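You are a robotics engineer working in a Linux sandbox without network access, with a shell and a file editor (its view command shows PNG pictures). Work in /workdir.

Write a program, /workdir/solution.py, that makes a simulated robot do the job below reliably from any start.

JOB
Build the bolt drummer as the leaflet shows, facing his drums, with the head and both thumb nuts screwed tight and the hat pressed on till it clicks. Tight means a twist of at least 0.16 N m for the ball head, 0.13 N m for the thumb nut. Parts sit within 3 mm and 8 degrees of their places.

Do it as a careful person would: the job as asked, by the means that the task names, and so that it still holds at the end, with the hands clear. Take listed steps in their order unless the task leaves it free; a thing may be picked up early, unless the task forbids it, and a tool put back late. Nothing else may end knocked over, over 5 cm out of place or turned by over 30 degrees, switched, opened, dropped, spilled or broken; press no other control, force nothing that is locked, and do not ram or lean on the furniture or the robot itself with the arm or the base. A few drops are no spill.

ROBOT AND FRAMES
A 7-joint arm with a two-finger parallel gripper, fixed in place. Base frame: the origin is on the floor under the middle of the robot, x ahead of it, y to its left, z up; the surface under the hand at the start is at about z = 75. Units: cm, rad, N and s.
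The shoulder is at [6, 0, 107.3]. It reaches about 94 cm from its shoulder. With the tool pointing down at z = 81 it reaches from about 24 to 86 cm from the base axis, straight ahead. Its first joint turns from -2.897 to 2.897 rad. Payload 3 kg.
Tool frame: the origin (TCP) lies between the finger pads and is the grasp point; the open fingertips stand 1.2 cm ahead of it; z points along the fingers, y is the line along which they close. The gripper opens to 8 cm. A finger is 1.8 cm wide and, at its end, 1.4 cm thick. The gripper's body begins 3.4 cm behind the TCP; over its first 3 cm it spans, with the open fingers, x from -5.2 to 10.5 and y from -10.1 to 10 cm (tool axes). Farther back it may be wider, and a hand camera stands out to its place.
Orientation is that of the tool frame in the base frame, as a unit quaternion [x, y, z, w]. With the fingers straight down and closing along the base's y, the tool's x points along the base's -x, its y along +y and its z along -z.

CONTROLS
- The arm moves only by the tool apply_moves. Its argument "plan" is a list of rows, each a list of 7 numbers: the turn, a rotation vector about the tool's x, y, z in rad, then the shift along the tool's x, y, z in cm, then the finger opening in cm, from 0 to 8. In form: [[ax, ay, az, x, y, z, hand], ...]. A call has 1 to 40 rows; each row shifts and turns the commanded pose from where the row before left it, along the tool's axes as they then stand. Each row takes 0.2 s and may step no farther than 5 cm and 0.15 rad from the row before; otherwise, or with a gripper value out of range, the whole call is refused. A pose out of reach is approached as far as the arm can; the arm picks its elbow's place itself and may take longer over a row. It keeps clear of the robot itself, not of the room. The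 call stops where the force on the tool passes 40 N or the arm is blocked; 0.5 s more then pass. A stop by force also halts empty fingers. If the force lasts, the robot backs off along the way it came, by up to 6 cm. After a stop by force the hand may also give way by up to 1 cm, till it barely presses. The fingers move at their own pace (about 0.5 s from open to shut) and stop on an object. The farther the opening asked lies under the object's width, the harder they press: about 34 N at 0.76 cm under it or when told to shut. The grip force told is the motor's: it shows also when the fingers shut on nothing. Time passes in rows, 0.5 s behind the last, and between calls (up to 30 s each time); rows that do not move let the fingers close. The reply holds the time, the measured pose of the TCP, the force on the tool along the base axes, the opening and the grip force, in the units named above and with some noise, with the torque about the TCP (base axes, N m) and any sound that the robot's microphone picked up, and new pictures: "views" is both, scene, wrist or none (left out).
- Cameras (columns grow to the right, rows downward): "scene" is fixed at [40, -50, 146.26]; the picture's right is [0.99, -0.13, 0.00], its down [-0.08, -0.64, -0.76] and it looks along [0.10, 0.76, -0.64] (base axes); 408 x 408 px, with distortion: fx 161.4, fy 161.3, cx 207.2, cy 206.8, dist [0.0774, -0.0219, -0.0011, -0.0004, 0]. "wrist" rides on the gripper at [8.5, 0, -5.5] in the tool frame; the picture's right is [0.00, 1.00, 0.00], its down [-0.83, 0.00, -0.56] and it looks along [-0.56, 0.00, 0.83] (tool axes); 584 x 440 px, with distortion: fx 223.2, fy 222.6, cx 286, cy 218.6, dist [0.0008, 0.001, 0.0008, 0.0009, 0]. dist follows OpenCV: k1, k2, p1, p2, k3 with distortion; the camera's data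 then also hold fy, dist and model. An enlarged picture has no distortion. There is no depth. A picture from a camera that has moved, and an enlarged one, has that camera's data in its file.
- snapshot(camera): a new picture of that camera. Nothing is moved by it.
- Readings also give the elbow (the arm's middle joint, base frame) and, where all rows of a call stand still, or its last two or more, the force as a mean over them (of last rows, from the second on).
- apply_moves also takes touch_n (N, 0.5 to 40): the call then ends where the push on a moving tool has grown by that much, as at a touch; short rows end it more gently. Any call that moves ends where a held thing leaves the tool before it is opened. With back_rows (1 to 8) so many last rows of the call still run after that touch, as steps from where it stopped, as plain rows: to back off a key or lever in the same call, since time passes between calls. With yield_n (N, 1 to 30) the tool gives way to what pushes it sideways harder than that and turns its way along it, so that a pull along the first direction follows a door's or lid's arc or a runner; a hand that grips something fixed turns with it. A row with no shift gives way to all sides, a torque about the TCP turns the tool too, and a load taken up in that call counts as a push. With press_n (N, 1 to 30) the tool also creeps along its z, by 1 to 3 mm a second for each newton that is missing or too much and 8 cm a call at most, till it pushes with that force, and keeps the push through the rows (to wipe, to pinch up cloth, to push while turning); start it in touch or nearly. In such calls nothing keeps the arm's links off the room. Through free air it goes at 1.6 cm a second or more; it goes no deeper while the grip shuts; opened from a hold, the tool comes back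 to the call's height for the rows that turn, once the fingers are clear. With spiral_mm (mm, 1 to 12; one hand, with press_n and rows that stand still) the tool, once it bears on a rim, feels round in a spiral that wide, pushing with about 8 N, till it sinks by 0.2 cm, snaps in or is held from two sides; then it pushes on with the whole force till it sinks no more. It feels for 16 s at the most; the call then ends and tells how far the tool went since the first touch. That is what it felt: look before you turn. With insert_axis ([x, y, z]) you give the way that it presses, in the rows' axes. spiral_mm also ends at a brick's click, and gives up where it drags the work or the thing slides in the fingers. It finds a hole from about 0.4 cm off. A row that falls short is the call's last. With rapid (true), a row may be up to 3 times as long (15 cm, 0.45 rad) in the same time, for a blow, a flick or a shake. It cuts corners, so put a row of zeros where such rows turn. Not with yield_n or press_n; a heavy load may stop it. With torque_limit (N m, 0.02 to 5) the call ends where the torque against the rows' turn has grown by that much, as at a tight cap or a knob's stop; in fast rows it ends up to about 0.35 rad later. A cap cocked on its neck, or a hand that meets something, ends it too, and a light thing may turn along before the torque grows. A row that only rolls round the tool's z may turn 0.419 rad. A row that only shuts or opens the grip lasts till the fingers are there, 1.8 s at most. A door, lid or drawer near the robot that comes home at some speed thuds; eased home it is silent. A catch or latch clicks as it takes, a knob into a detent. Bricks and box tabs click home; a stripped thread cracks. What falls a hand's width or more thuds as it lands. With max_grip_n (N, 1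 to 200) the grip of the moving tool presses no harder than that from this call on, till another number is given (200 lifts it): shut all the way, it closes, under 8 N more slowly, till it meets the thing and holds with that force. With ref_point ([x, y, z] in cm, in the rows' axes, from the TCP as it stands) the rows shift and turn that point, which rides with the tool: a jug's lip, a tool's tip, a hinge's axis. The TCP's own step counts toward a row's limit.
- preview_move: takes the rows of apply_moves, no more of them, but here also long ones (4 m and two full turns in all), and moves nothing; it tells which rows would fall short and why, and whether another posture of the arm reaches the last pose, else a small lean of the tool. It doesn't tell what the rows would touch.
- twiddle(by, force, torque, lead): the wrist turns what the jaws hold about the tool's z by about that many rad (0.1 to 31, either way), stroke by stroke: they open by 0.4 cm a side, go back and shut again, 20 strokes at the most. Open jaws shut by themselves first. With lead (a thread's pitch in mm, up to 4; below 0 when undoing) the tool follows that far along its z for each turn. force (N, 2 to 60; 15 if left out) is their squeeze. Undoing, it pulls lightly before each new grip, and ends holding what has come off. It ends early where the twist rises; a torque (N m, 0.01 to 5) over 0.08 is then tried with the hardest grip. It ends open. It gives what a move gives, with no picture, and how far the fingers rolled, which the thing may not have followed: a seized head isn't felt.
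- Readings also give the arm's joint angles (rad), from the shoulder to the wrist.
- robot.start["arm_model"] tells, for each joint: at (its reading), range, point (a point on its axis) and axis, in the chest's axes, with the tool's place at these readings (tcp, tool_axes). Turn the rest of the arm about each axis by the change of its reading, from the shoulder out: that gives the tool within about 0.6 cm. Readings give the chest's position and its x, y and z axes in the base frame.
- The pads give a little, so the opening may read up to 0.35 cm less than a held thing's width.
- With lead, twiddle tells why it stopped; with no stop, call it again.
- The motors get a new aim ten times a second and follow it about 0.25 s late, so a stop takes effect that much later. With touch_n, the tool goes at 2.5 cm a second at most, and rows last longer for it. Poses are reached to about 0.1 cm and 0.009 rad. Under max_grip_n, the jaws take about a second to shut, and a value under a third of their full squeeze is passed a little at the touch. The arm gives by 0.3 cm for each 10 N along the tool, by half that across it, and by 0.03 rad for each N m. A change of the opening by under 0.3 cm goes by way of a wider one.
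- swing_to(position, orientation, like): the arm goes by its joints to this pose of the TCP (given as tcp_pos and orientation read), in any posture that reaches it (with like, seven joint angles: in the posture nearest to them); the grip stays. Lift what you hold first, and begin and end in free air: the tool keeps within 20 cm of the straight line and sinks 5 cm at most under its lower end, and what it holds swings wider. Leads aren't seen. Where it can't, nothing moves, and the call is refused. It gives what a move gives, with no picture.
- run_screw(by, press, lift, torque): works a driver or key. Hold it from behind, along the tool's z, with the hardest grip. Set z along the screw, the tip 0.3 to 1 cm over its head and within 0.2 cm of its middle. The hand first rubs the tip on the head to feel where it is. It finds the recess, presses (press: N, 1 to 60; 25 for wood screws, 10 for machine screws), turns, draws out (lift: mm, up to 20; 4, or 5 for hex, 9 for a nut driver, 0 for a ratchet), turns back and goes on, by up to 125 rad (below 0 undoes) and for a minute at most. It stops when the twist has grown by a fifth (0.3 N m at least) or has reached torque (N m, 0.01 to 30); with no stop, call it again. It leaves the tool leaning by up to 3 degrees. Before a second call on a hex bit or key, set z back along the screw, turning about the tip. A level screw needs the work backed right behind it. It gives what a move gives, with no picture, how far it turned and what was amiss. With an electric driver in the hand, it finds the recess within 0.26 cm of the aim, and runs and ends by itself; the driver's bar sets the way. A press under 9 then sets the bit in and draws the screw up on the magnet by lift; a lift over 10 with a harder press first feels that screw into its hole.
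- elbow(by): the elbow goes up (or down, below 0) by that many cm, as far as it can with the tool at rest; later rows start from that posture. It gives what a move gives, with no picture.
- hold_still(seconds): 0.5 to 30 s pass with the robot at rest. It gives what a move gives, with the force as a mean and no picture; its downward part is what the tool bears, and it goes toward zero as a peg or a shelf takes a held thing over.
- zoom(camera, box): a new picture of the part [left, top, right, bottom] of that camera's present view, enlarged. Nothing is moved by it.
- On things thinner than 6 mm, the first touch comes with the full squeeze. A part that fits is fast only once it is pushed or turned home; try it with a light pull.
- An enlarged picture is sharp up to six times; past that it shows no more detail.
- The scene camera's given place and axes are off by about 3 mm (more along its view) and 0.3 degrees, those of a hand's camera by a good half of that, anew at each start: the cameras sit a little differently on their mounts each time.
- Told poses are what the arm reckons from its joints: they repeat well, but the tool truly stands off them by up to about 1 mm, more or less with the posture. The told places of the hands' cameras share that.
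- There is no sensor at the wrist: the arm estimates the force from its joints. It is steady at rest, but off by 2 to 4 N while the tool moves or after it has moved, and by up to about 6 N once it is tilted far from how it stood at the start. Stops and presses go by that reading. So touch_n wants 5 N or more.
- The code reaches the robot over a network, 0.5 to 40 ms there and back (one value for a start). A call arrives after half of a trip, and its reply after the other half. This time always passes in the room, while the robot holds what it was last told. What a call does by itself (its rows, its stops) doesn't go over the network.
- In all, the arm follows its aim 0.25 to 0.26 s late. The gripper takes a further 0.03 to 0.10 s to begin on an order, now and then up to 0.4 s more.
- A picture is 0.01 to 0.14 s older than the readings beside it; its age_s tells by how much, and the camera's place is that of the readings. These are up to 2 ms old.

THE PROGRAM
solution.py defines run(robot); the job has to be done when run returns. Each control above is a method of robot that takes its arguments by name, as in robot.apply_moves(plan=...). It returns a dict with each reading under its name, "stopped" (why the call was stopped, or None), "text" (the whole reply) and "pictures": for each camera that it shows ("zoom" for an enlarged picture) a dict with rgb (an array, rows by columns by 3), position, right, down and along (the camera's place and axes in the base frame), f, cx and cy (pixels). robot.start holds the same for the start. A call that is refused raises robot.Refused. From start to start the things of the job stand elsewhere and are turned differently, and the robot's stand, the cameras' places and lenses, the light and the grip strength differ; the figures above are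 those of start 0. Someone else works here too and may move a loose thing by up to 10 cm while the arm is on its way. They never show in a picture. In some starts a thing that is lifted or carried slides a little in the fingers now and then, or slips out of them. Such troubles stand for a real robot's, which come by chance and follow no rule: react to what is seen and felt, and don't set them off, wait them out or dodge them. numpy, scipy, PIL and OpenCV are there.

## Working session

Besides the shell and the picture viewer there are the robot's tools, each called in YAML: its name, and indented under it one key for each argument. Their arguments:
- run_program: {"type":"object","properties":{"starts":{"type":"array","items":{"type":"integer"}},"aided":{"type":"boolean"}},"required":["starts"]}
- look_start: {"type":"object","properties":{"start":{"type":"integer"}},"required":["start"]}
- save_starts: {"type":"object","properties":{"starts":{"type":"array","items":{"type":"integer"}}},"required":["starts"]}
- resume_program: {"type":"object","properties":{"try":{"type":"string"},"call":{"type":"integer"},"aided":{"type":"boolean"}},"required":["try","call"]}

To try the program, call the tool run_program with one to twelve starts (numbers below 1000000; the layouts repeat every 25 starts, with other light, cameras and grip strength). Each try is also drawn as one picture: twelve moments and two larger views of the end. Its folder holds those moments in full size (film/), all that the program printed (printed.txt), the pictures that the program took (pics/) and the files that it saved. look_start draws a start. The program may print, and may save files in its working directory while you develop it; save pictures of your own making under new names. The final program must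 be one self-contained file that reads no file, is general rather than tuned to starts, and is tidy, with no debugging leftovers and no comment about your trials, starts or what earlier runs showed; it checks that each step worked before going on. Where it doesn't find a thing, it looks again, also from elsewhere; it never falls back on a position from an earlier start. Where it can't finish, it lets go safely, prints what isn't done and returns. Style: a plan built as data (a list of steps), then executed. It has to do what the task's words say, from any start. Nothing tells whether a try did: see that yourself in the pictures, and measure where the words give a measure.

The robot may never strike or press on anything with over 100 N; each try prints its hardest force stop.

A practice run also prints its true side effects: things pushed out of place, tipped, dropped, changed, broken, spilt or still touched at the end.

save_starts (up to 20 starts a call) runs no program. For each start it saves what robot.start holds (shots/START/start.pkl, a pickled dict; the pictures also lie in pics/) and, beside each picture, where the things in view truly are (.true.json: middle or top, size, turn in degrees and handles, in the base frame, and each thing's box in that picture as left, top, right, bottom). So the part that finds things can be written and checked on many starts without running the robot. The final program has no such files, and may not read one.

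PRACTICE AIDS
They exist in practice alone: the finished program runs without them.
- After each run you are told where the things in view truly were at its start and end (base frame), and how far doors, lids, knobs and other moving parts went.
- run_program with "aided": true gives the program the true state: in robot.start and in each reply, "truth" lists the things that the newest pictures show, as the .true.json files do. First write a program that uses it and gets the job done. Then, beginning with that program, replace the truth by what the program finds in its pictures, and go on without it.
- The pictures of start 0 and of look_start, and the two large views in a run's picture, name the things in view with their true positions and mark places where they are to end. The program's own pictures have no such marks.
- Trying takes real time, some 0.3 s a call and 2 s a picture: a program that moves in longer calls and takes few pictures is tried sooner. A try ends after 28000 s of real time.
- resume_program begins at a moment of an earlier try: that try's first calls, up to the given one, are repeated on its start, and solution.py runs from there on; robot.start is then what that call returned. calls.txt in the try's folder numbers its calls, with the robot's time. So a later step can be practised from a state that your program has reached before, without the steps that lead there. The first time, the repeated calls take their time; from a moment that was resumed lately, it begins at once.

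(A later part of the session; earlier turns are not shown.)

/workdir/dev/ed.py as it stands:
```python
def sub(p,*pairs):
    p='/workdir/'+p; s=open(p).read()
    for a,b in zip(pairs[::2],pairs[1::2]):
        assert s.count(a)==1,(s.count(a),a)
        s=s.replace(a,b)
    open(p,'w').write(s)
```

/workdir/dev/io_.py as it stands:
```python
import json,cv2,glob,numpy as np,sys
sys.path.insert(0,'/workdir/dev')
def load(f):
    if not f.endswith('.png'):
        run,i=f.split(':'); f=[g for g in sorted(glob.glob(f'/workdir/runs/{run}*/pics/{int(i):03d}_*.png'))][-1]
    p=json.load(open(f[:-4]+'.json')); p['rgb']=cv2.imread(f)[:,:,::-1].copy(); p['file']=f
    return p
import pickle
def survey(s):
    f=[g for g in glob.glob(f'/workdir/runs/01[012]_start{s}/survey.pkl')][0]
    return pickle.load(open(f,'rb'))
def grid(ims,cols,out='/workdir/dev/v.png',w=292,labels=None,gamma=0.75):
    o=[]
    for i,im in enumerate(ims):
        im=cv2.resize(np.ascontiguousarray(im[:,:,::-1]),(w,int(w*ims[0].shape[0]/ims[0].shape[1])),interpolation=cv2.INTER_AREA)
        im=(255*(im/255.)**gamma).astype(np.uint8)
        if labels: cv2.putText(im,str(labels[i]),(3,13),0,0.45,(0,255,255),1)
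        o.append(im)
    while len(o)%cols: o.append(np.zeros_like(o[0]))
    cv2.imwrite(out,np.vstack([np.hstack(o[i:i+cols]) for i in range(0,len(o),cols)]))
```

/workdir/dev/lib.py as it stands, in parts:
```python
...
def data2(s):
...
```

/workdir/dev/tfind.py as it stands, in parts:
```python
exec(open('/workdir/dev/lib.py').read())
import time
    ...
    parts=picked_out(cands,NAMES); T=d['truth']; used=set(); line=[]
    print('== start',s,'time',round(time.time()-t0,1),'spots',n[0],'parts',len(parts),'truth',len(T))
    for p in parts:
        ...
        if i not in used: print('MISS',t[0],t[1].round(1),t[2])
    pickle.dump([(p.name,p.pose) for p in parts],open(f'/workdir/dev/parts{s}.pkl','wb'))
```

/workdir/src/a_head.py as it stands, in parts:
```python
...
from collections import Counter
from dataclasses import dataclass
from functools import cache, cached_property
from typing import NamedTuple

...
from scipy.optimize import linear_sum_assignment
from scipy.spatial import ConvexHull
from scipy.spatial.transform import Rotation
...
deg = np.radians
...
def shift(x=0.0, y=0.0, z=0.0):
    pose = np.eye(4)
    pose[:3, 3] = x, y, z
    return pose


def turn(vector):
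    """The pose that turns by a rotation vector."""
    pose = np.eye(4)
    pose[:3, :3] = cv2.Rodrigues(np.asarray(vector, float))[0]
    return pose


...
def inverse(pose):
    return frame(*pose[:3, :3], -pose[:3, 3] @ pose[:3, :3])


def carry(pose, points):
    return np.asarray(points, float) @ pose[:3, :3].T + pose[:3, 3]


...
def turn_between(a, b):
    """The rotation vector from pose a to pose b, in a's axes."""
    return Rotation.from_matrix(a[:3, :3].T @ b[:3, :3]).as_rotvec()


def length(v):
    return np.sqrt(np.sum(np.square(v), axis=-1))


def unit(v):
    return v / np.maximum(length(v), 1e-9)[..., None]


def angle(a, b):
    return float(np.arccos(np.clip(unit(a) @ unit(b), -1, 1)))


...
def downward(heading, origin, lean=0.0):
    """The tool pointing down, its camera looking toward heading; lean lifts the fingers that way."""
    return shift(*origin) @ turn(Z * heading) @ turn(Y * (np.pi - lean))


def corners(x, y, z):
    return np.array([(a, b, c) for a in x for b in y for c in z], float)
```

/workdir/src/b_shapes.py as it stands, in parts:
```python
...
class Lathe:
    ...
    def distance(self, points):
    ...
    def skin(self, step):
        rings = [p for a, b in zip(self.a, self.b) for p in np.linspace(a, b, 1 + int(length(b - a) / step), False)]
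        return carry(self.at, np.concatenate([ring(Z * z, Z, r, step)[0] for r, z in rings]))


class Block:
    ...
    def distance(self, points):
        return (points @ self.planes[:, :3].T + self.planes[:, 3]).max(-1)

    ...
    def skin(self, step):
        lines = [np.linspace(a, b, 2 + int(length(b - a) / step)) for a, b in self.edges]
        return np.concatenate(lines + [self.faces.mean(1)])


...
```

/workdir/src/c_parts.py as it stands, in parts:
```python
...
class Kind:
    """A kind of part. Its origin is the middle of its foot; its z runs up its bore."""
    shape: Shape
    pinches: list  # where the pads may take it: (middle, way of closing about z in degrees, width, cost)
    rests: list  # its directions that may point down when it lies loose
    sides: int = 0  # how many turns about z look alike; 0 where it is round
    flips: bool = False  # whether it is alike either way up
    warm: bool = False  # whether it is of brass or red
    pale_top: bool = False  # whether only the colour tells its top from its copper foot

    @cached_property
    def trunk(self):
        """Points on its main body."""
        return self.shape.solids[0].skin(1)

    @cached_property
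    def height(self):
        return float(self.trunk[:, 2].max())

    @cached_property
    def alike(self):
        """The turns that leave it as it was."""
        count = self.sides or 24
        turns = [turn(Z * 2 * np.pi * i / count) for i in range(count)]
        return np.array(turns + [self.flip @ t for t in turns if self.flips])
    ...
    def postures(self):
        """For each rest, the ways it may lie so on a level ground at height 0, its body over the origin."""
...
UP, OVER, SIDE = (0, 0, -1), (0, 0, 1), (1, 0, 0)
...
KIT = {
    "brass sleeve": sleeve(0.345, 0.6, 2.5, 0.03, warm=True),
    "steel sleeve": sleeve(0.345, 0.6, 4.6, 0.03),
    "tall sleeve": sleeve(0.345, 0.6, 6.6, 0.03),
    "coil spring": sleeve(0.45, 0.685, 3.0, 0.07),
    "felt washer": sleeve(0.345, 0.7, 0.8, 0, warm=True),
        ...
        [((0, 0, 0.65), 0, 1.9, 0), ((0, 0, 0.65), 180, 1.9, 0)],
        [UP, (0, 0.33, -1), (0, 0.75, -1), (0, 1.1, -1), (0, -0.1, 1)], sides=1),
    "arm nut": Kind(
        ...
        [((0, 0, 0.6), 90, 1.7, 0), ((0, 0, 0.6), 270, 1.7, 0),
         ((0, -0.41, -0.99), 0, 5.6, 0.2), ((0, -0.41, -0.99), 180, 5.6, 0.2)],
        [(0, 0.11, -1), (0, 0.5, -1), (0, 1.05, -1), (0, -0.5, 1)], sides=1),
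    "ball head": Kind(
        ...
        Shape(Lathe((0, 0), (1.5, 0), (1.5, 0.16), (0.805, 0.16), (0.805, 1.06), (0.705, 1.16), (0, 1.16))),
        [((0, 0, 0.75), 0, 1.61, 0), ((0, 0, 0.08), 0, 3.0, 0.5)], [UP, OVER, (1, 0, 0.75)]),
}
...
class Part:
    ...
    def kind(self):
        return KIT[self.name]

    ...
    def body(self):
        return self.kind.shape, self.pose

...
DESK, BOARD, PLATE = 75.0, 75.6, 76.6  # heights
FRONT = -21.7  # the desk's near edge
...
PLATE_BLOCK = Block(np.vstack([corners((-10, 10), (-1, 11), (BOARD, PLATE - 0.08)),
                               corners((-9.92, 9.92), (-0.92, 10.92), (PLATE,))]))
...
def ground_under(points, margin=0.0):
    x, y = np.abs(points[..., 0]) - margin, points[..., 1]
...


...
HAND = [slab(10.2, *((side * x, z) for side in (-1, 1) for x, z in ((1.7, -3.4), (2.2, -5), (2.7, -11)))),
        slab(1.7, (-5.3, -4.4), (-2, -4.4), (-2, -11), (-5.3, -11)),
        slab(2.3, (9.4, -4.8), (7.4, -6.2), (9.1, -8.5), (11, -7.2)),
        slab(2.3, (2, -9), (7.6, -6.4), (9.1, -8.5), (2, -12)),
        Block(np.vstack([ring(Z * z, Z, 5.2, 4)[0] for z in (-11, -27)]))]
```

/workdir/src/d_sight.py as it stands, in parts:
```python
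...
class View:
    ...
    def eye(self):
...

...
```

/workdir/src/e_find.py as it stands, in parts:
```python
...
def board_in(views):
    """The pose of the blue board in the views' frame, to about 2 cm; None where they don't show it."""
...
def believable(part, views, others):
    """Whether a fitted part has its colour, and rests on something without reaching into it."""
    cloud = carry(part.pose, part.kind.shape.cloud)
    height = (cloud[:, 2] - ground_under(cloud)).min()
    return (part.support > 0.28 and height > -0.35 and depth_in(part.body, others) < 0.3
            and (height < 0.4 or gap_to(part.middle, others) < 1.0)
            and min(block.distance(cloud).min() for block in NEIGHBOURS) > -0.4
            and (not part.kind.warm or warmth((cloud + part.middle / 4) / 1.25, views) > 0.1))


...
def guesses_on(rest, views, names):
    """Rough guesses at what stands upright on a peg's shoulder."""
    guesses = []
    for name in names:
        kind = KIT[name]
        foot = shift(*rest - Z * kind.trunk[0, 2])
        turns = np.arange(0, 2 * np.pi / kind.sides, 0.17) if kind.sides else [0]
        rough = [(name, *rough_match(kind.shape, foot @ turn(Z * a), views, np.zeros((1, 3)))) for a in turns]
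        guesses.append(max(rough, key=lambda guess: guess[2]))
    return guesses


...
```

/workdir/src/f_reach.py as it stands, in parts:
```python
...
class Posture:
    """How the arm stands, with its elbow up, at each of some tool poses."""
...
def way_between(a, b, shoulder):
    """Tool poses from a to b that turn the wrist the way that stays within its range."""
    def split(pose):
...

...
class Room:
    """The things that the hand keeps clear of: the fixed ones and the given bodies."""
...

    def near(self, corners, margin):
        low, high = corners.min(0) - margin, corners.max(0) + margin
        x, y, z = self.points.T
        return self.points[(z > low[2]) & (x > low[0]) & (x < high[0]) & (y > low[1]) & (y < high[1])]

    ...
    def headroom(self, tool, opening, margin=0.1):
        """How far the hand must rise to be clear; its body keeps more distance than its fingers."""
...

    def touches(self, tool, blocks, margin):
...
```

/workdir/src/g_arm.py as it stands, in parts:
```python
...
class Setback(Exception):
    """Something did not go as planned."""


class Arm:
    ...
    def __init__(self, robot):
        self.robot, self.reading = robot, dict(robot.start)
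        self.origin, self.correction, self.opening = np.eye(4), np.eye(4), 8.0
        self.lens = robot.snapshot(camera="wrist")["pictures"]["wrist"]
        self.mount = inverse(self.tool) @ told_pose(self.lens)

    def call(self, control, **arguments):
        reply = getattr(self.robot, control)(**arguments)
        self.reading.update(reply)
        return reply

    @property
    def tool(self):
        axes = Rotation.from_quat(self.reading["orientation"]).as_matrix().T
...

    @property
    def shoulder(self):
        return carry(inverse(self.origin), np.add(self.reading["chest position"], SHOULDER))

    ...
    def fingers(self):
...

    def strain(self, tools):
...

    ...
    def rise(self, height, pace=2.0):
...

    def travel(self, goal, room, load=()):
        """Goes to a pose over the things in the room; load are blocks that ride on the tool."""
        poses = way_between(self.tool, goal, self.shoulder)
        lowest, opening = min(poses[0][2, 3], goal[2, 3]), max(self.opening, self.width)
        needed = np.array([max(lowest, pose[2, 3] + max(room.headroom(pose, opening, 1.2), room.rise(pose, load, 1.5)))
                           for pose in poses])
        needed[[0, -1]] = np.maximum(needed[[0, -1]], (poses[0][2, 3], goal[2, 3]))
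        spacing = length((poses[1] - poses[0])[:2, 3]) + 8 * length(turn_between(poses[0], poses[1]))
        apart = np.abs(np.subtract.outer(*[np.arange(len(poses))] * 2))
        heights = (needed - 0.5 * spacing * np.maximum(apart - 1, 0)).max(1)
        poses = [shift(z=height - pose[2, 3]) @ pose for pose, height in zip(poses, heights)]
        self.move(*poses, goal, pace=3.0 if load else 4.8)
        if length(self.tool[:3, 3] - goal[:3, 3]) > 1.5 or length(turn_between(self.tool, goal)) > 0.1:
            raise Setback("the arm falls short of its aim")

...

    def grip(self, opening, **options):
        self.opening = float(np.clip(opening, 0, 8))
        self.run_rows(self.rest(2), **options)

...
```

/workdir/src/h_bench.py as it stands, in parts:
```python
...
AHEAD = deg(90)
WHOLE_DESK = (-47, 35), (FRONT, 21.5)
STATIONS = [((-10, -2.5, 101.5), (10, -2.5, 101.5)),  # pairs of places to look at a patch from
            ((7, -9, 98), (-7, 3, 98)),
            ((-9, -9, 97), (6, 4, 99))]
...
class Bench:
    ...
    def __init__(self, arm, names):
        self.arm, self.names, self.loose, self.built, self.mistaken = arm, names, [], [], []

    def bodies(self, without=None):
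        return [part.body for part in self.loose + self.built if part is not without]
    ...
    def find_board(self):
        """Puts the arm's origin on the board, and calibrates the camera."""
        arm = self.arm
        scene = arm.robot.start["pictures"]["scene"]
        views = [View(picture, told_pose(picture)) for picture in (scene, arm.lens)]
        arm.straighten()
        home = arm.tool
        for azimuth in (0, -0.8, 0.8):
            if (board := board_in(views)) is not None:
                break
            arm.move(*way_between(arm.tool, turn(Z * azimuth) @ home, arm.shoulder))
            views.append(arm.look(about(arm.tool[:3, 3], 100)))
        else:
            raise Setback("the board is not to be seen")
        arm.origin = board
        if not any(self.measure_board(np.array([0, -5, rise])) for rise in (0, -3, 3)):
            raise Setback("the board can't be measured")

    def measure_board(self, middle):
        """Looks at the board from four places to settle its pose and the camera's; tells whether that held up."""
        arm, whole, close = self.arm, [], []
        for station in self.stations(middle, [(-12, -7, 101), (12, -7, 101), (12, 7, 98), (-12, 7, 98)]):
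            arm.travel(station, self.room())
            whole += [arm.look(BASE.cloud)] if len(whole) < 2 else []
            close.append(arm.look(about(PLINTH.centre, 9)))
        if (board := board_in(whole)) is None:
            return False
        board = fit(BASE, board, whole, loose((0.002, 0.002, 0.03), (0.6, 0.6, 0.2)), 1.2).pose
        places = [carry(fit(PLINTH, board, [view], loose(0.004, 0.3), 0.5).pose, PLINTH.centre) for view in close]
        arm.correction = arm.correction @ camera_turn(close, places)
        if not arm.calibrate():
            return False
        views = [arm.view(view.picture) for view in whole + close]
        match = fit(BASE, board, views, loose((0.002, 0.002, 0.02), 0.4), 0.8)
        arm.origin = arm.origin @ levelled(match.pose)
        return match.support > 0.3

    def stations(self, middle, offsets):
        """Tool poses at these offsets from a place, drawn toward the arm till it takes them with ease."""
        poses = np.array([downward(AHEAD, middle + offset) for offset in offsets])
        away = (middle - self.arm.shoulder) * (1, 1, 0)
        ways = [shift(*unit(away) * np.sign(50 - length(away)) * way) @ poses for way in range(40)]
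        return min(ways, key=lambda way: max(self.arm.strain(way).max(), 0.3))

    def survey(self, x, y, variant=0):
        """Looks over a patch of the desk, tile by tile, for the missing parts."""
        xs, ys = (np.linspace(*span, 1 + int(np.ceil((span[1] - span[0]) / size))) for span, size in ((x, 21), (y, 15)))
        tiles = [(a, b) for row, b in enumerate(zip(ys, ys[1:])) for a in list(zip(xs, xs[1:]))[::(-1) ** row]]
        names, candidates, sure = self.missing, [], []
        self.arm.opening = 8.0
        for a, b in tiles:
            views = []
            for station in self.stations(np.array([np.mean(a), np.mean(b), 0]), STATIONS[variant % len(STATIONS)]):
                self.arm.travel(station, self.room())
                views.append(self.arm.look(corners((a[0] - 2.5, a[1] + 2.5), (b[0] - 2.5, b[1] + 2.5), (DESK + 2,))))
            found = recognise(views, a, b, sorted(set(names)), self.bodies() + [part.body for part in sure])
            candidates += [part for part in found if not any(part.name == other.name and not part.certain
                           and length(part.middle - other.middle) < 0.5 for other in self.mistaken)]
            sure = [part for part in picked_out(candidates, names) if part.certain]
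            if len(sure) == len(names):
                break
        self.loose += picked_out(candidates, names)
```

View /workdir/dev/v.png

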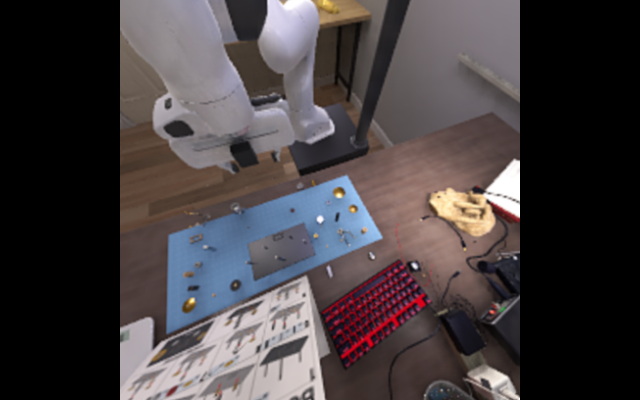

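```bash
cd /workdir && export OMP_NUM_THREADS=1 OPENBLAS_NUM_THREADS=1 && python3 - <<'EOF'
exec(open('/workdir/dev/ed.py').read())
s=open('src/g_arm.py').read()
a=s.index("        self.move(*poses, goal, pace"); b=s.index("    def grip(")
s=s[:a]+'''        self.move(*poses, pace=3.0 if load else 4.8)
        if length(self.tool[:3, 3] - poses[-1][:3, 3]) > 1.0 or length(turn_between(self.tool, goal)) > 0.08:
            raise Setback("the arm falls short of its aim")
        if heights[-1] > goal[2, 3] + 0.1:
            self.move(goal, pace=3.0)

    @property
    def crooked(self):
        """Whether the elbow has strayed from over the way to the wrist."""
        way = Posture(self.tool, self.shoulder).wrist - self.shoulder
        aside = unit(np.cross(Z, way)) @ (carry(inverse(self.origin), self.reading["elbow"]) - self.shoulder)
        return abs(aside) > 8 or abs(self.reading["joint angles"][2]) > 1.3

    def straighten(self):
        """Goes to a place high over the desk's near side, in a posture with the elbow up."""
        self.rise(max(103 - self.tool[2, 3], 0), pace=4.0)
        out = unit(-self.shoulder * (1, 1, 0))
        home = downward(np.arctan2(out[1], out[0]), (*(self.shoulder + 48 * out)[:2], 104))
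        self.move(*way_between(self.tool, home, self.shoulder))
        home = self.origin @ home
        self.call("swing_to", position=home[:3, 3].tolist(),
                  orientation=Rotation.from_matrix(home[:3, :3]).as_quat().tolist(),
                  like=[float(np.arctan2(-home[1, 0], -home[0, 0])), 0, 0, 2.3, 0, 0.9, 0])

'''+s[b:]
open('src/g_arm.py','w').write(s)
sub('src/g_arm.py','''        self.reading.update(reply)
        return reply
''','''        self.reading.update(reply)
        self.clicked |= any(line.startswith("heard") and ("snap" in line or "click" in line)
                            for line in reply["text"].splitlines())
        return reply
''',"self.opening = np.eye(4), np.eye(4), 8.0\n","self.opening, self.clicked = np.eye(4), np.eye(4), 8.0, False\n")
sub('src/h_bench.py','''        arm.straighten()
        home = arm.tool
        for azimuth in (0, -0.8, 0.8):
            if (board := board_in(views)) is not None:
                break
            arm.move(*way_between(arm.tool, turn(Z * azimuth) @ home, arm.shoulder))
''','''        for azimuth in (0, 0.9, -0.9, None):
            if (board := board_in(views)) is not None:
                break
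            if azimuth is None:
                raise Setback("the board is not to be seen")
            arm.move(*way_between(arm.tool, turn(Z * azimuth) @ downward(0, (50, 0, 115)), arm.shoulder))
''','''        else:
            raise Setback("the board is not to be seen")
        arm.origin = board
''','''        arm.origin = board
        arm.straighten()
''','''            arm.travel(station, self.room())
            whole +=''','''            self.visit(station)
            whole +=''','''                self.arm.travel(station, self.room())
''','''                self.visit(station)
''','''    def survey(self''','''    def visit(self, station):
        """Takes the hand to a place to look from, or as near to it as the arm gets."""
        for again in (False, True):
            if again or self.arm.crooked:
                self.arm.straighten()
            with suppress(Setback):
                return self.arm.travel(station, self.room())

    def find(self, name, last_seen=None):
        """A loose part of that name; it is looked for near where it was last seen, then everywhere."""
        patches = [WHOLE_DESK, WHOLE_DESK, WIDER_DESK]
        if last_seen is not None:
            patches.insert(0, ((last_seen[0] - 13, last_seen[0] + 13), np.clip(last_seen[1] + [-13, 13], FRONT, 24)))
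        while name not in [part.name for part in self.loose]:
            if not patches:
                raise Failure(f"the {name} is nowhere to be seen")
            self.survey(*patches.pop(0))
        return max((part for part in self.loose if part.name == name), key=lambda part: part.worth)

    def survey(self''',"def survey(self, x, y, variant=0):","def survey(self, x, y):",
"STATIONS[variant % len(STATIONS)]):","offsets):",
"        self.arm.opening = 8.0\n","        offsets, self.arm.opening = next(self.viewpoints), 8.0\n",
"= arm, names, [], [], []\n","= arm, names, [], [], []\n        self.viewpoints = cycle(STATIONS)\n",
"WHOLE_DESK = (-47, 35), (FRONT, 21.5)","WHOLE_DESK, WIDER_DESK = ((-47, 35), (FRONT, 21.5)), ((-60, 45), (FRONT, 23))")
s=open('src/h_bench.py').read().replace('raise Setback("the board','raise Failure("the board'); open('src/h_bench.py','w').write(s)
sub('src/g_arm.py','''    """Something did not go as planned."""
''','''    """Something did not go as planned; the step can be taken up anew."""


class Failure(Exception):
    """The job can't go on."""
''')
sub('src/a_head.py',"from dataclasses import","from contextlib import suppress\nfrom dataclasses import","from typing","from itertools import cycle\nfrom typing")
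sub('src/e_find.py',"part.support > 0.28","part.support > 0.22")
sub('src/c_parts.py',"    sides: int = 0 ","    steady: int = 2  # how many of the first rests it can be put down in\n    sides: int = 0 ",
"[UP, (0, 0.33, -1), (0, 0.75, -1), (0, 1.1, -1), (0, -0.1, 1)], sides=1","[(0, 0.75, -1), UP, (0, 0.33, -1), (0, 1.1, -1), (0, -0.1, 1)], steady=1, sides=1",
"[(0, 0.11, -1), (0, 0.5, -1), (0, 1.05, -1), (0, -0.5, 1)], sides=1","[(0, 1.05, -1), (0, 0.11, -1), (0, 0.5, -1), (0, -0.5, 1)], steady=1, sides=1",
"[UP, OVER, (1, 0, 0.75)]","[UP, (1, 0, 0.75), OVER]",
"    @cached_property\n    def flip(self):",'''    @cached_property
    def mouth(self):
        """The height of its bore's lower end."""
        return 0.0 if self.sides else float(self.shape.skin[np.hypot(*self.shape.skin[:, :2].T) < 0.9, 2].min())

    @cached_property
    def flip(self):''')
sub('src/e_find.py',"kind.trunk[0, 2]","kind.mouth")
EOF
cat > src/i_plan.py <<'EOF'


# ---------------------------------------------------------------- planning how to move a part

PAD_POINTS = [(0, 0.2, 0), (0, 0.5, 0.05), (0, 0.8, 0.2),  # where on a pad a part may lie: x, z and cost
              (0.3, 0.7, 0.25), (-0.3, 0.7, 0.25), (0.58, 0.88, 0.6), (-0.58, 0.88, 0.6)]
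LETTING_GO = 0.8  # how far the fingers open to let go


class Seat(NamedTuple):
    """Where a part is to be put."""
    pose: np.ndarray
    lead: float = 0.0  # how far above that it first meets its post

    @property
    def drop(self):
        """How far it may slide down by itself."""
        return max(self.lead - 1.0, 0.1)


class Grasp(NamedTuple):
    pose: np.ndarray  # of the tool, in the part's frame
    width: float
    cost: float


class Move(NamedTuple):
    cost: float
    grasp: Grasp
    seat: Seat


@cache
def grasps(kind):
    return [Grasp(downward(deg(way + 90), middle) @ turn(Y * pitch) @ shift(-x, 0, -z), width, cost + pad_cost)
            for middle, way, width, cost in kind.pinches
            for pitch in deg(np.arange(-135, 136, 7.5)) for x, z, pad_cost in PAD_POINTS]


def cheapest(bounds, cost_of, enough):
    """The least (cost, index, detail) by cost_of, trying indices in the order of lower bounds for their costs."""
    best = np.inf, None, None
    for index in np.argsort(bounds):
        if bounds[index] >= best[0] or not enough:
            break
        cost, detail = cost_of(index)
        enough -= np.isfinite(cost)
        best = (cost, index, detail) if cost < best[0] else best
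    return best


class Planner:
    """Finds grasps that suit both where a part lies and where it goes; room is all but that part."""

    def __init__(self, kind, room, shoulder, shunned=()):
        self.kind, self.room, self.shoulder, self.shunned = kind, room, shoulder, shunned
        self.corners = np.vstack([block.faces.reshape(-1, 3) for block in HAND[:3]])
        self.corners = np.vstack([np.unique(self.corners, axis=0), corners((-0.9, 0.9), (-1.5, 1.5), (1.2,))])

    def bounds(self, tools, drop=0.0):
        """The least that some tool poses cost: for their lean, the arm's strain and their height over the ground."""
        lean, bounds = np.arccos(np.clip(-tools[..., 2, 2], -1, 1)), np.full(tools.shape[:-2], np.inf)
        tools, fair = tools[lean < deg(65)], lean < deg(65)
        points = self.corners @ tools[:, :3, :3].transpose(0, 2, 1) + tools[:, None, :3, 3]
        low = np.maximum((ground_under(points) + 0.1 - points[..., 2]).max(-1, initial=0), 0)
        bounds[fair] = np.where(low > drop, np.inf, Posture(tools, self.shoulder).strain + (lean[fair] / 0.6) ** 2)
        return bounds

    def pick_cost(self, tool, width, room):
        """What a pick costs for its tightness, and the opening to come down with."""
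        cost = sum(1.5 for other in self.shunned if np.abs(other - tool).max() < 0.4)
        if not room.touches(tool, fingers(round(width + 0.3, 1)).solids, 0.08):
            for spare, margin, tightness in ((1.6, 0.3, 0), (1.4, 0.1, 0.3), (2.6, 0.1, 0.4), (0.7, 0.1, 0.8)):
                if room.headroom(tool, min(width + spare, 8), margin) <= 0:
                    return cost + tightness, min(width + spare, 8)
        return np.inf, None

    def put_cost(self, tool, width, seat):
        """What putting a part costs for how far above its seat the hand must stop, and that height."""
        height = max(self.room.headroom(tool, width + LETTING_GO, 0.12), 0)
        if height <= seat.drop:
            height = max(height, self.room.rise(tool, fingers(round(width, 1)).solids, 0.12))
        return (height * (0.3 if self.kind.sides else 0.12) if height <= seat.drop else np.inf), height

    def best_put(self, tools, bounds, width, seat):
        def cost_of(i):
            cost, height = self.put_cost(tools[i], width, seat)
            return bounds[i] + cost, height
        return cheapest(bounds, cost_of, 5)

    def put(self, held, width, seat, near=None):
        """For a part held so: the cost, its pose on the seat and the height to let go at. Near is a tool pose to keep to."""
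        poses = seat.pose @ self.kind.alike
        tools = poses @ inverse(held)
        bounds = self.bounds(tools, seat.drop)
        if near is not None:
            bounds += 3 * np.minimum(np.abs(tools - near)[:, :3, :3].max((1, 2)), 0.3)
        cost, index, height = self.best_put(tools, bounds, width, seat)
        return cost, None if index is None else poses[index], height

    def options(self, pose, drop=0.0):
        """The tool poses of all grasps (rows) on a part in all its like poses (columns), and their bounds."""
        tools = (pose @ self.kind.alike)[None] @ np.array([grasp.pose for grasp in grasps(self.kind)])[:, None]
        return tools, self.bounds(tools, drop) + np.array([grasp.cost / 2 for grasp in grasps(self.kind)])[:, None]

    def move(self, pose, seat):
        """The best way to take a part from a pose straight to a seat, or None."""
        (picks, pick_bounds), (puts, put_bounds) = self.options(pose), self.options(seat.pose, seat.drop)
        room = self.room.plus((self.kind.shape, pose))

        def cost_of(g):
            width = grasps(self.kind)[g].width
            putting = self.best_put(puts[g], put_bounds[g], width, seat)[0]
            if np.isinf(putting):
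                return np.inf, None
            picking, index, _ = cheapest(pick_bounds[g], lambda i: (
                pick_bounds[g, i] + self.pick_cost(picks[g, i], width, room)[0], None), 5)
            return picking + putting, index

        cost, g, index = cheapest(pick_bounds.min(1) + put_bounds.min(1), cost_of, 25)
        return None if g is None else Move(cost, grasps(self.kind)[g]._replace(pose=inverse(pose) @ picks[g, index]), seat)

    def parking_seats(self):
        """Ways to put the part down on free places of the board."""
        grid = np.stack(np.meshgrid(np.arange(-30, 31, 1.5), np.arange(-11, 12, 1.5), [BOARD]), -1).reshape(-1, 3)
        free = np.minimum(KDTree(self.room.points[:, :2]).query(grid[:, :2])[0], PLATE_BLOCK.distance(grid + 0.5 * Z))
        worth = np.where(free > self.kind.shape.radius + 1, np.minimum(free, 7), -np.inf)
        worth -= np.abs(length((grid - self.shoulder)[:, :2]) - 62) / 6
        seats = []
        for _ in range(3):
            spot = grid[worth.argmax()]
            worth[length(grid - spot) < 10] -= 10
            seats += [Seat(shift(*spot) @ posture) for postures in self.kind.postures[:self.kind.steady]
                      for posture in postures[::1 + len(postures) // 14]]
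        return seats

    def detour(self, pose, seat):
        """The best first move of two that take a part to a seat by way of a free place, or None."""
        picking, putting = self.options(pose)[1].min(1), self.options(seat.pose, seat.drop)[1].min(1)
        stops = self.parking_seats()
        between = np.array([self.options(shift(z=0.05) @ stop.pose)[1].min(1) for stop in stops])

        def cost_of(i):
            onward = self.move(stops[i].pose, seat)
            first = onward and self.move(pose, stops[i])
            return (first.cost + onward.cost, first) if first else (np.inf, None)

        return cheapest((picking + between).min(1) + (between + putting).min(1), cost_of, 3)[2]
EOF
python3 - <<'EOF'
exec(open('/workdir/dev/ed.py').read())
sub('src/f_reach.py','''    def near(self, corners''','''    def plus(self, body):
        room = Room([body])
        room.points = np.vstack([self.points, carry(body[1], body[0].cloud)])
        return room

    def near(self, corners''')
sub('src/a_head.py',"import ConvexHull","import ConvexHull, KDTree")
EOF
cat > src/k_job.py <<'EOF'


# ---------------------------------------------------------------- the job

class Step(NamedTuple):
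    action: str  # a method of Builder
    name: str  # of the part
    seat: Seat
    thread: tuple = ()  # of a screwed part: its pitch, the height at which it takes, the twist to tighten it with


def on(support, z, name, yaw=0.0, action="slide_on", thread=()):
    """The step that puts a part over a post or pin (x, y, top) down to height z."""
    x, y, top = support
    return Step(action, name, Seat(shift(x, y, z) @ turn(Z * yaw), top - z - KIT[name].mouth), thread)


CENTRE_POST, LEFT_POST, RIGHT_POST = (0, 8.8, 86.6), (-8.21, 6.6, 83.46), (8.21, 6.6, 84.49)
LEFT_PIN, RIGHT_PIN, CROWN = (-4.2, 3, 80.2), (4.2, 3, 80.2), (0, 8.8, 88.25)

PLAN = [  # in the leaflet's order
    on(LEFT_PIN, PLATE, "brass sleeve"),
    on(RIGHT_PIN, PLATE, "brass sleeve"),
    on(CENTRE_POST, PLATE, "long nut"),
    Step("slide_on", "ball bearing", Seat(shift(0, 1.3, 78.73) @ turn(X * deg(90)), 0.7)),
    on(CENTRE_POST, 79.6, "wide washer"),
    on(RIGHT_PIN, 79.1, "six-sided drum"),
    on(LEFT_PIN, 79.1, "copper drum"),
    on(CENTRE_POST, 79.85, "leg nut", yaw=deg(1)),  # tightening the head turns both nuts back a little
    on(RIGHT_POST, PLATE, "tall sleeve"),
    on(LEFT_POST, PLATE, "steel sleeve"),
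    on(CENTRE_POST, 81.05, "coil spring"),
    on(LEFT_POST, 80.9, "small cymbal"),
    on(CENTRE_POST, 84.08, "arm nut", yaw=deg(2)),
    on(RIGHT_POST, 82.9, "large cymbal"),
    on(LEFT_POST, 81.35, "felt washer"),
    on(CENTRE_POST, 85.2, "ball head", action="screw_on", thread=(0.125, 0.45, 0.22)),
    on(LEFT_POST, 81.83, "small cymbal"),
    on(CROWN, 87.72, "hat", action="press_on"),
    on(LEFT_POST, 82.27, "thumb nut", action="screw_on", thread=(0.1, 0.62, 0.13)),
    on(RIGHT_POST, 83.37, "thumb nut", action="screw_on", thread=(0.1, 0.62, 0.13)),
]
EOF
cat > dev/tplan.py <<'EOF'
exec(open('/workdir/dev/lib.py').read())
import time
def lean(T): return round(np.degrees(angle(T[:3,2],-Z)))
def desc(T,sh):
    P=Posture(T,sh); return f"lean {lean(T)}{'c' if T[2,0]<-.1 else ''} span {P.span:.0f} b {P.bend:.2f} sw {P.swivel:.1f} r {P.roll:.1f}"
for s in map(int,[a for a in sys.argv[1:] if a!='-v']):
    d=data2(s); sh=d['shoulder']; loose_=[Part(n,p) for n,p in pickle.load(open(f'/workdir/dev/parts{s}.pkl','rb'))]; built=[]; T0=time.time(); print('== start',s,sh.round())
    for st in PLAN:
        part=next((p for p in loose_ if p.name==st.name),None)
        if part is None: continue
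        loose_.remove(part); pl=Planner(part.kind,Room([p.body for p in loose_+built]),sh); t=time.time()
        m=pl.move(part.pose,st.seat); tag='direct'
        if m is None or m.cost>7:
            m2=pl.detour(part.pose,st.seat)
            if m2: tag=f'DETOUR(direct {m and round(m.cost,1)}) to {m2.seat.pose[:3,3].round()} {m2.seat.pose[:3,2].round(1)}'; m=m2
        if m is None: print(f'{st.name:14s} NONE',part.middle.round(1),part.pose[:3,2].round(2),round(time.time()-t,1))
        else:
            c,pose,h=pl.put(inverse(m.grasp.pose),m.grasp.width,m.seat)
            if '-v' in sys.argv or m.cost>2.5 or tag!='direct' or time.time()-t>4: print(f'{st.name:14s}',tag,f'cost {m.cost:.1f} g {m.grasp.cost:.2f} w {m.grasp.width} |',desc(part.pose@m.grasp.pose,sh),'|',desc(pose@m.grasp.pose,sh),f'h {h:.1f} t {time.time()-t:.1f}')
        built.append(Part(st.name,st.seat.pose))
    print('time',round(time.time()-T0))
EOF
(timeout 560 python3 dev/tplan.py 3 -v > /tmp/a.txt 2>&1; timeout 400 python3 dev/tplan.py 0 4 >> /tmp/a.txt 2>&1 &  timeout 560 python3 dev/tplan.py 5 7 13 16 18 > /tmp/b.txt 2>&1; wait); cat /tmp/a.txt /tmp/b.txt
```

```text
== start 3 [  3. -66. 107.]
brass sleeve   direct cost 0.1 g 0.00 w 1.2 | lean 8c span 67 b 0.75 sw 0.0 r 0.1 | lean 8c span 62 b 0.79 sw 0.2 r -1.9 h 0.0 t 0.1
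brass sleeve   direct cost 0.1 g 0.00 w 1.2 | lean 7 span 48 b 0.59 sw 0.0 r 0.1 | lean 7 span 62 b 0.80 sw 0.2 r -1.2 h 0.0 t 0.1
long nut       direct cost 1.2 g 0.05 w 1.7 | lean 0 span 66 b 0.88 sw 0.0 r -1.0 | lean 0 span 67 b 0.91 sw 0.0 r -1.0 h 3.9 t 0.4
ball bearing   direct cost 0.2 g 0.05 w 4.0 | lean 7 span 50 b 0.54 sw 0.2 r 1.0 | lean 8 span 62 b 0.90 sw 0.0 r 0.0 h 0.0 t 0.1
wide washer    direct cost 0.5 g 0.05 w 3.0 | lean 8c span 67 b 0.73 sw 0.0 r 0.1 | lean 8c span 64 b 0.70 sw 0.1 r 0.4 h 3.3 t 0.8
six-sided drum direct cost 0.8 g 0.25 w 2.7 | lean 8 span 46 b 0.52 sw 0.2 r 0.0 | lean 22 span 65 b 1.14 sw 0.4 r -0.8 h 0.0 t 0.1
copper drum    direct cost 0.1 g 0.05 w 2.78 | lean 8 span 53 b 0.61 sw 0.2 r -0.9 | lean 7 span 62 b 0.86 sw 0.2 r -1.1 h 0.0 t 0.1
leg nut        NONE [-28.4  13.4  76.7] [-0.29 -0.4   0.87] 0.1
tall sleeve    direct cost 0.0 g 0.00 w 1.2 | lean 0 span 65 b 0.87 sw 0.0 r 0.3 | lean 0 span 65 b 0.89 sw 0.0 r -0.3 h 0.0 t 0.1
steel sleeve   direct cost 0.0 g 0.00 w 1.2 | lean 0 span 57 b 0.66 sw 0.0 r -0.3 | lean 0 span 65 b 0.88 sw 0.0 r -0.6 h 0.0 t 0.1
coil spring    direct cost 0.4 g 0.00 w 1.37 | lean 15c span 67 b 0.63 sw 0.2 r -0.5 | lean 15c span 64 b 0.76 sw 0.3 r -1.3 h 0.0 t 0.1
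small cymbal   direct cost 0.1 g 0.05 w 3.4 | lean 0 span 67 b 0.87 sw 0.0 r 0.4 | lean 0 span 65 b 0.89 sw 0.0 r -0.6 h 0.0 t 0.1
arm nut        direct cost 0.2 g 0.05 w 1.7 | lean 8 span 48 b 0.54 sw 0.2 r -2.4 | lean 8c span 67 b 1.00 sw 0.2 r -1.7 h 0.0 t 0.1
large cymbal   direct cost 0.1 g 0.05 w 4.8 | lean 0 span 58 b 0.63 sw 0.0 r 0.5 | lean 0 span 65 b 0.90 sw 0.0 r -0.3 h 0.0 t 0.1
felt washer    direct cost 0.2 g 0.05 w 1.4 | lean 4 span 54 b 0.61 sw 0.0 r -0.1 | lean 7 span 66 b 0.95 sw 0.2 r -1.3 h 0.4 t 0.1
ball head      direct cost 2.8 g 0.60 w 2.5 | lean 27 span 71 b 0.53 sw 0.2 r -2.8 | lean 30 span 63 b 0.79 sw 0.7 r -1.5 h 0.0 t 0.1
small cymbal   direct cost 0.5 g 0.05 w 3.4 | lean 7c span 70 b 0.84 sw 0.0 r -0.1 | lean 8c span 64 b 0.78 sw 0.2 r 1.1 h 0.0 t 0.1
hat            direct cost 0.5 g 0.20 w 1.61 | lean 0 span 61 b 0.71 sw 0.0 r -0.2 | lean 0 span 67 b 1.05 sw 0.0 r 0.0 h 0.0 t 0.2
thumb nut      direct cost 0.8 g 0.20 w 1.78 | lean 9 span 46 b 0.55 sw 0.0 r 0.0 | lean 15 span 66 b 1.03 sw 0.3 r -1.2 h 0.0 t 0.1
thumb nut      direct cost 0.2 g 0.20 w 1.78 | lean 0 span 66 b 0.86 sw 0.0 r -0.3 | lean 0 span 64 b 0.92 sw 0.0 r -0.3 h 0.0 t 0.1
time 3
== start 0 [  7. -48. 107.]
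ball bearing   NONE [  4.1 -18.9  75.6] [-0. -0.  1.] 1.9
leg nut        direct cost 2.6 g 0.20 w 1.9 | lean 14c span 64 b 0.65 sw 0.3 r -1.2 | lean 22 span 57 b 0.31 sw 0.1 r -3.0 h 2.0 t 0.2
time 7
== start 4 [  2. -53. 107.]
brass sleeve   direct cost 5.4 g 0.60 w 1.2 | lean 43 span 45 b 1.12 sw 0.2 r -0.1 | lean 45c span 47 b 0.61 sw 1.8 r -2.6 h 1.9 t 0.2
ball bearing   NONE [ 23.5 -17.1  75.7] [-0.  0.  1.] 10.1
leg nut        DETOUR(direct None) to [-18.  -5.  76.] [0.  0.6 0.8] cost 0.8 g 0.20 w 1.9 | lean 6 span 64 b 0.77 sw 0.1 r 1.5 | lean 7 span 47 b 0.54 sw 0.1 r 0.3 h 0.0 t 1.4
arm nut        NONE [30.6 -1.7 76.6] [0.7  0.1  0.71] 0.1
time 16
== start 5 [-26. -48. 107.]
brass sleeve   direct cost 4.3 g 0.60 w 1.2 | lean 45 span 42 b 1.08 sw 0.2 r -0.1 | lean 45c span 52 b 0.88 sw 1.2 r -2.4 h 0.3 t 0.1
long nut       DETOUR(direct 8.8) to [18.  2. 76.] [-0.8  0.5  0. ] cost 0.7 g 0.70 w 1.96 | lean 2 span 57 b 0.60 sw 0.1 r -0.2 | lean 0 span 58 b 0.62 sw 0.0 r -1.7 h 0.0 t 1.9
leg nut        DETOUR(direct None) to [16.  3. 76.] [ 0.5 -0.3  0.8] cost 0.3 g 0.05 w 1.9 | lean 1 span 47 b 0.43 sw 0.0 r -0.6 | lean 1 span 58 b 0.62 sw 0.0 r -1.7 h 0.0 t 0.5
arm nut        NONE [ 21.9 -16.1  76. ] [-0.79 -0.13  0.6 ] 0.2
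time 5
== start 7 [  2. -63. 107.]
arm nut        NONE [ 12.5 -13.4  76.6] [ 0.53 -0.08  0.85] 0.1
time 3
== start 13 [  2. -53. 107.]
long nut       NONE [-8.  17.5 75.8] [-0.09  1.    0.01] 35.5
leg nut        DETOUR(direct None) to [16.  3. 76.] [ 0.5 -0.3  0.8] cost 0.2 g 0.05 w 1.9 | lean 1 span 58 b 0.65 sw 0.0 r -0.0 | lean 1 span 50 b 0.46 sw 0.0 r -1.3 h 0.0 t 0.6
time 38
== start 16 [ 17. -58. 107.]
brass sleeve   direct cost 5.0 g 0.60 w 1.2 | lean 43 span 51 b 1.23 sw 0.0 r -0.0 | lean 45c span 52 b 0.60 sw 1.6 r -2.4 h 2.1 t 0.1
long nut       direct cost 3.1 g 0.75 w 1.96 | lean 30 span 69 b 0.68 sw 0.7 r -1.8 | lean 30 span 57 b 0.42 sw 1.0 r -1.4 h 0.0 t 2.1
arm nut        NONE [ 27.2 -12.9  76.7] [-0.41  0.33  0.85] 0.1
time 5
== start 18 [ 13. -61. 107.]
long nut       NONE [-28.9  17.2  75.9] [-0.02  1.    0.01] 0.5
leg nut        DETOUR(direct None) to [17.  1. 76.] [-0.5  0.3  0.8] cost 3.1 g 0.60 w 1.9 | lean 24c span 71 b 0.77 sw 0.4 r 1.0 | lean 31c span 54 b 0.56 sw 1.1 r -2.1 h 0.0 t 1.2
time 4
```

```bash
cd /workdir && export OMP_NUM_THREADS=1 OPENBLAS_NUM_THREADS=1 && python3 - <<'EOF'
exec(open('/workdir/dev/ed.py').read())
sub('src/c_parts.py',"((0, -0.41, -0.99), 0, 5.6, 0.2), ((0, -0.41, -0.99), 180, 5.6, 0.2)","((0, -1.2, -0.84), 0, 5.55, 0.3), ((0, -1.2, -0.84), 180, 5.55, 0.3)")
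EOF
cat > dev/tdiag.py <<'EOF'
exec(open('/workdir/dev/lib.py').read())
for arg in sys.argv[1:]:
    s,name=arg.split(':'); name=name.replace('_',' '); d=data2(int(s)); sh=d['shoulder']
    parts=[Part(n,p) for n,p in pickle.load(open(f'/workdir/dev/parts{s}.pkl','rb'))]; part=[p for p in parts if p.name==name][0]
    pl=Planner(part.kind,Room([p.body for p in parts if p is not part]),sh); room=pl.room.plus(part.body)
    T,Bd=pl.options(part.pose); W=np.repeat([g.width for g in grasps(part.kind)],T.shape[1]); T=T.reshape(-1,4,4); Bd=Bd.ravel()
    lean=np.degrees(np.arccos(-T[:,2,2])); k=lean<65; T,Bd,W,lean=T[k],Bd[k],W[k],lean[k]; P=Posture(T,sh)
    pts=pl.corners@T[:,:3,:3].transpose(0,2,1)+T[:,None,:3,3]; low=(ground_under(pts)+.1-pts[...,2]).max(-1)
    print('==',arg,'x',part.pose[:3,0].round(2),'y',part.pose[:3,1].round(2),'finite',np.isfinite(Bd).sum(),'of',len(T))
    v=np.stack([(P.span-71.3)/1,(0.27-P.bend)*8,(P.swivel-1.8)*4,(P.roll-1.9)*5,(-3.45-P.roll)*5,low*3]).clip(0).sum(0)
    for i in np.lexsort((lean,v))[[0,2,5,9,20]]:
        print(f' v {v[i]:.1f} lean {lean[i]:.0f} cam {T[i,2,0]:.2f} roll {T[i,2,1]:.2f} span {P.span[i]:.1f} b {P.bend[i]:.2f} sw {P.swivel[i]:.1f} r {P.roll[i]:.2f} low {low[i]:.2f} strain {P.strain[i]:.1f} w {W[i]} touch',room.touches(T[i],fingers(round(W[i]+.3,1)).solids,.08),'fing',round(room.rise(T[i],fingers(round(W[i]+.7,1)).solids,.1),1),'hand',[round(room.rise(T[i],[b],.3),1) for b in HAND])
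EOF
python3 dev/tdiag.py 3:leg_nut 13:long_nut 18:long_nut 4:arm_nut 5:arm_nut | sed 's/np.float64//g'
```

```text
== 3:leg_nut x [-0.8   0.59  0.01] y [-0.52 -0.7  -0.5 ] finite 0 of 238
 v 0.8 lean 52 cam 0.79 roll -0.01 span 72.1 b 0.97 sw 1.0 r -1.44 low -0.52 strain inf w 1.9 touch True fing 1.7 hand [(0.4), (-0.3), (-11.5), (-8.9), (-5.1)]
 v 0.9 lean 52 cam 0.79 roll -0.01 span 72.2 b 0.97 sw 1.0 r -1.44 low -0.19 strain inf w 1.9 touch True fing 2.0 hand [(0.7), (0.0), (-11.1), (-8.6), (-4.7)]
 v 1.1 lean 45 cam 0.70 roll -0.01 span 72.4 b 0.96 sw 0.9 r -1.56 low -0.24 strain inf w 1.9 touch True fing 1.6 hand [(0.6), (-0.9), (-11.1), (-9.3), (-6.1)]
 v 1.5 lean 37 cam 0.60 roll -0.01 span 72.8 b 0.97 sw 0.7 r -1.68 low -0.26 strain inf w 1.9 touch True fing 1.0 hand [(0.5), (-1.9), (-11.0), (-9.9), (-7.5)]
 v 1.8 lean 37 cam -0.60 roll 0.01 span 72.8 b 0.97 sw 0.7 r 1.46 low 0.11 strain inf w 1.9 touch True fing 1.0 hand [(0.5), (-6.3), (0.3), (-2.1), (-7.5)]
== 13:long_nut x [ 0.    0.01 -1.  ] y [-1.   -0.09 -0.  ] finite 207 of 2688
 v 0.0 lean 1 cam -0.01 roll -0.00 span 64.3 b 0.77 sw 0.0 r 0.06 low -0.04 strain 0.0 w 1.96 touch False fing 6.1 hand [(5.4), (-5.5), (-4.1), (-5.8), (0.0)]
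 v 0.0 lean 1 cam -0.01 roll -0.00 span 64.2 b 0.77 sw 0.0 r 0.06 low -0.34 strain 0.0 w 1.96 touch False fing 5.8 hand [(5.1), (-5.8), (-4.4), (-6.1), (-11.7)]
 v 0.0 lean 1 cam 0.01 roll 0.00 span 61.9 b 0.70 sw 0.0 r -3.08 low -0.21 strain 0.2 w 1.96 touch False fing 2.8 hand [(1.0), (-4.0), (-6.1), (-7.7), (-10.6)]
 v 0.0 lean 1 cam 0.01 roll 0.00 span 61.6 b 0.70 sw 0.0 r -3.08 low -0.39 strain 0.2 w 1.96 touch False fing 2.1 hand [(0.4), (-4.1), (-6.3), (-7.9), (-10.7)]
 v 0.0 lean 1 cam 0.01 roll 0.00 span 63.7 b 0.76 sw 0.0 r -3.09 low -0.41 strain 0.2 w 1.96 touch False fing 4.7 hand [(4.0), (-5.2), (-6.3), (-7.9), (-11.8)]
== 18:long_nut x [ 0.01  0.01 -1.  ] y [-1.   -0.02 -0.01] finite 0 of 2618
 v 0.4 lean 46 cam 0.71 roll 0.01 span 71.7 b 0.46 sw 0.9 r -1.98 low -0.28 strain inf w 1.96 touch False fing -0.3 hand [(0.7), (3.2), (-11.2), (-8.7), (-5.0)]
 v 0.7 lean 38 cam 0.62 roll 0.01 span 72.0 b 0.60 sw 0.6 r -2.25 low -0.28 strain inf w 1.96 touch False fing -0.3 hand [(0.2), (2.5), (-11.0), (-9.3), (-6.5)]
 v 0.8 lean 46 cam 0.71 roll 0.01 span 72.1 b 0.50 sw 0.8 r -2.06 low -0.29 strain inf w 1.96 touch False fing -0.3 hand [(0.6), (3.8), (-11.2), (-8.7), (-5.0)]
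 v 1.0 lean 46 cam 0.71 roll 0.01 span 72.2 b 0.50 sw 0.8 r -2.06 low 0.04 strain inf w 1.96 touch False fing 0.1 hand [(1.0), (4.1), (-10.9), (-8.4), (-4.7)]
 v 1.6 lean 31 cam 0.51 roll 0.01 span 72.9 b 0.71 sw 0.4 r -2.38 low 0.00 strain inf w 1.96 touch False fing 0.0 hand [(0.2), (2.0), (-10.2), (-9.4), (-7.5)]
== 4:arm_nut x [ 0.14 -0.99  0.  ] y [ 0.7   0.1  -0.71] finite 84 of 448
 v 0.0 lean 0 cam -0.00 roll -0.00 span 49.8 b 0.45 sw 0.0 r 0.95 low -0.10 strain 0.2 w 5.55 touch True fing 2.7 hand [(-4.5), (-5.5), (-5.9), (-7.5), (-12.1)]
 v 0.0 lean 0 cam -0.00 roll -0.00 span 49.9 b 0.46 sw 0.0 r 0.95 low -0.30 strain 0.2 w 5.55 touch True fing 2.5 hand [(-4.7), (-5.7), (-6.1), (-7.7), (-12.3)]
 v 0.0 lean 0 cam -0.00 roll -0.00 span 49.4 b 0.45 sw 0.0 r 0.96 low -0.48 strain 0.2 w 5.55 touch True fing 2.3 hand [(-4.9), (-5.9), (-6.3), (-7.9), (-12.5)]
 v 0.0 lean 0 cam 0.00 roll 0.00 span 49.9 b 0.46 sw 0.0 r -2.19 low -0.30 strain 0.2 w 5.55 touch True fing 2.5 hand [(-4.7), (-5.7), (-6.7), (-8.3), (-12.3)]
 v 0.0 lean 7 cam -0.13 roll 0.00 span 51.1 b 0.59 sw 0.2 r -2.36 low -0.44 strain 0.0 w 5.55 touch True fing 2.3 hand [(-4.7), (-6.2), (-5.7), (-7.5), (-11.8)]
== 5:arm_nut x [-0.12  0.99  0.06] y [-0.6  -0.03 -0.8 ] finite 17 of 406
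 v 0.0 lean 3 cam -0.01 roll 0.06 span 50.4 b 0.43 sw 0.1 r 0.34 low -0.08 strain 0.3 w 5.55 touch False fing -0.2 hand [(-4.4), (-5.5), (-6.2), (-7.8), (-12.1)]
 v 0.0 lean 3 cam -0.01 roll 0.06 span 49.9 b 0.42 sw 0.1 r 0.34 low -0.15 strain 0.3 w 5.55 touch False fing -0.2 hand [(-4.5), (-5.6), (-6.3), (-7.9), (-12.1)]
 v 0.0 lean 3 cam 0.01 roll -0.06 span 50.9 b 0.44 sw 0.1 r -2.80 low -0.15 strain 0.2 w 5.55 touch True fing 2.3 hand [(-4.5), (-5.5), (-6.0), (-7.6), (-12.2)]
 v 0.0 lean 15 cam -0.25 roll -0.06 span 54.9 b 0.81 sw 0.2 r -2.90 low -0.08 strain 0.0 w 5.55 touch False fing -0.2 hand [(-4.1), (-6.0), (-3.5), (-5.5), (-10.7)]
 v 0.1 lean 23 cam -0.39 roll 0.06 span 57.3 b 0.26 sw 0.4 r 0.73 low -0.05 strain inf w 5.55 touch False fing 1.7 hand [(-3.7), (-6.1), (-0.3), (-4.6), (-9.9)]
```

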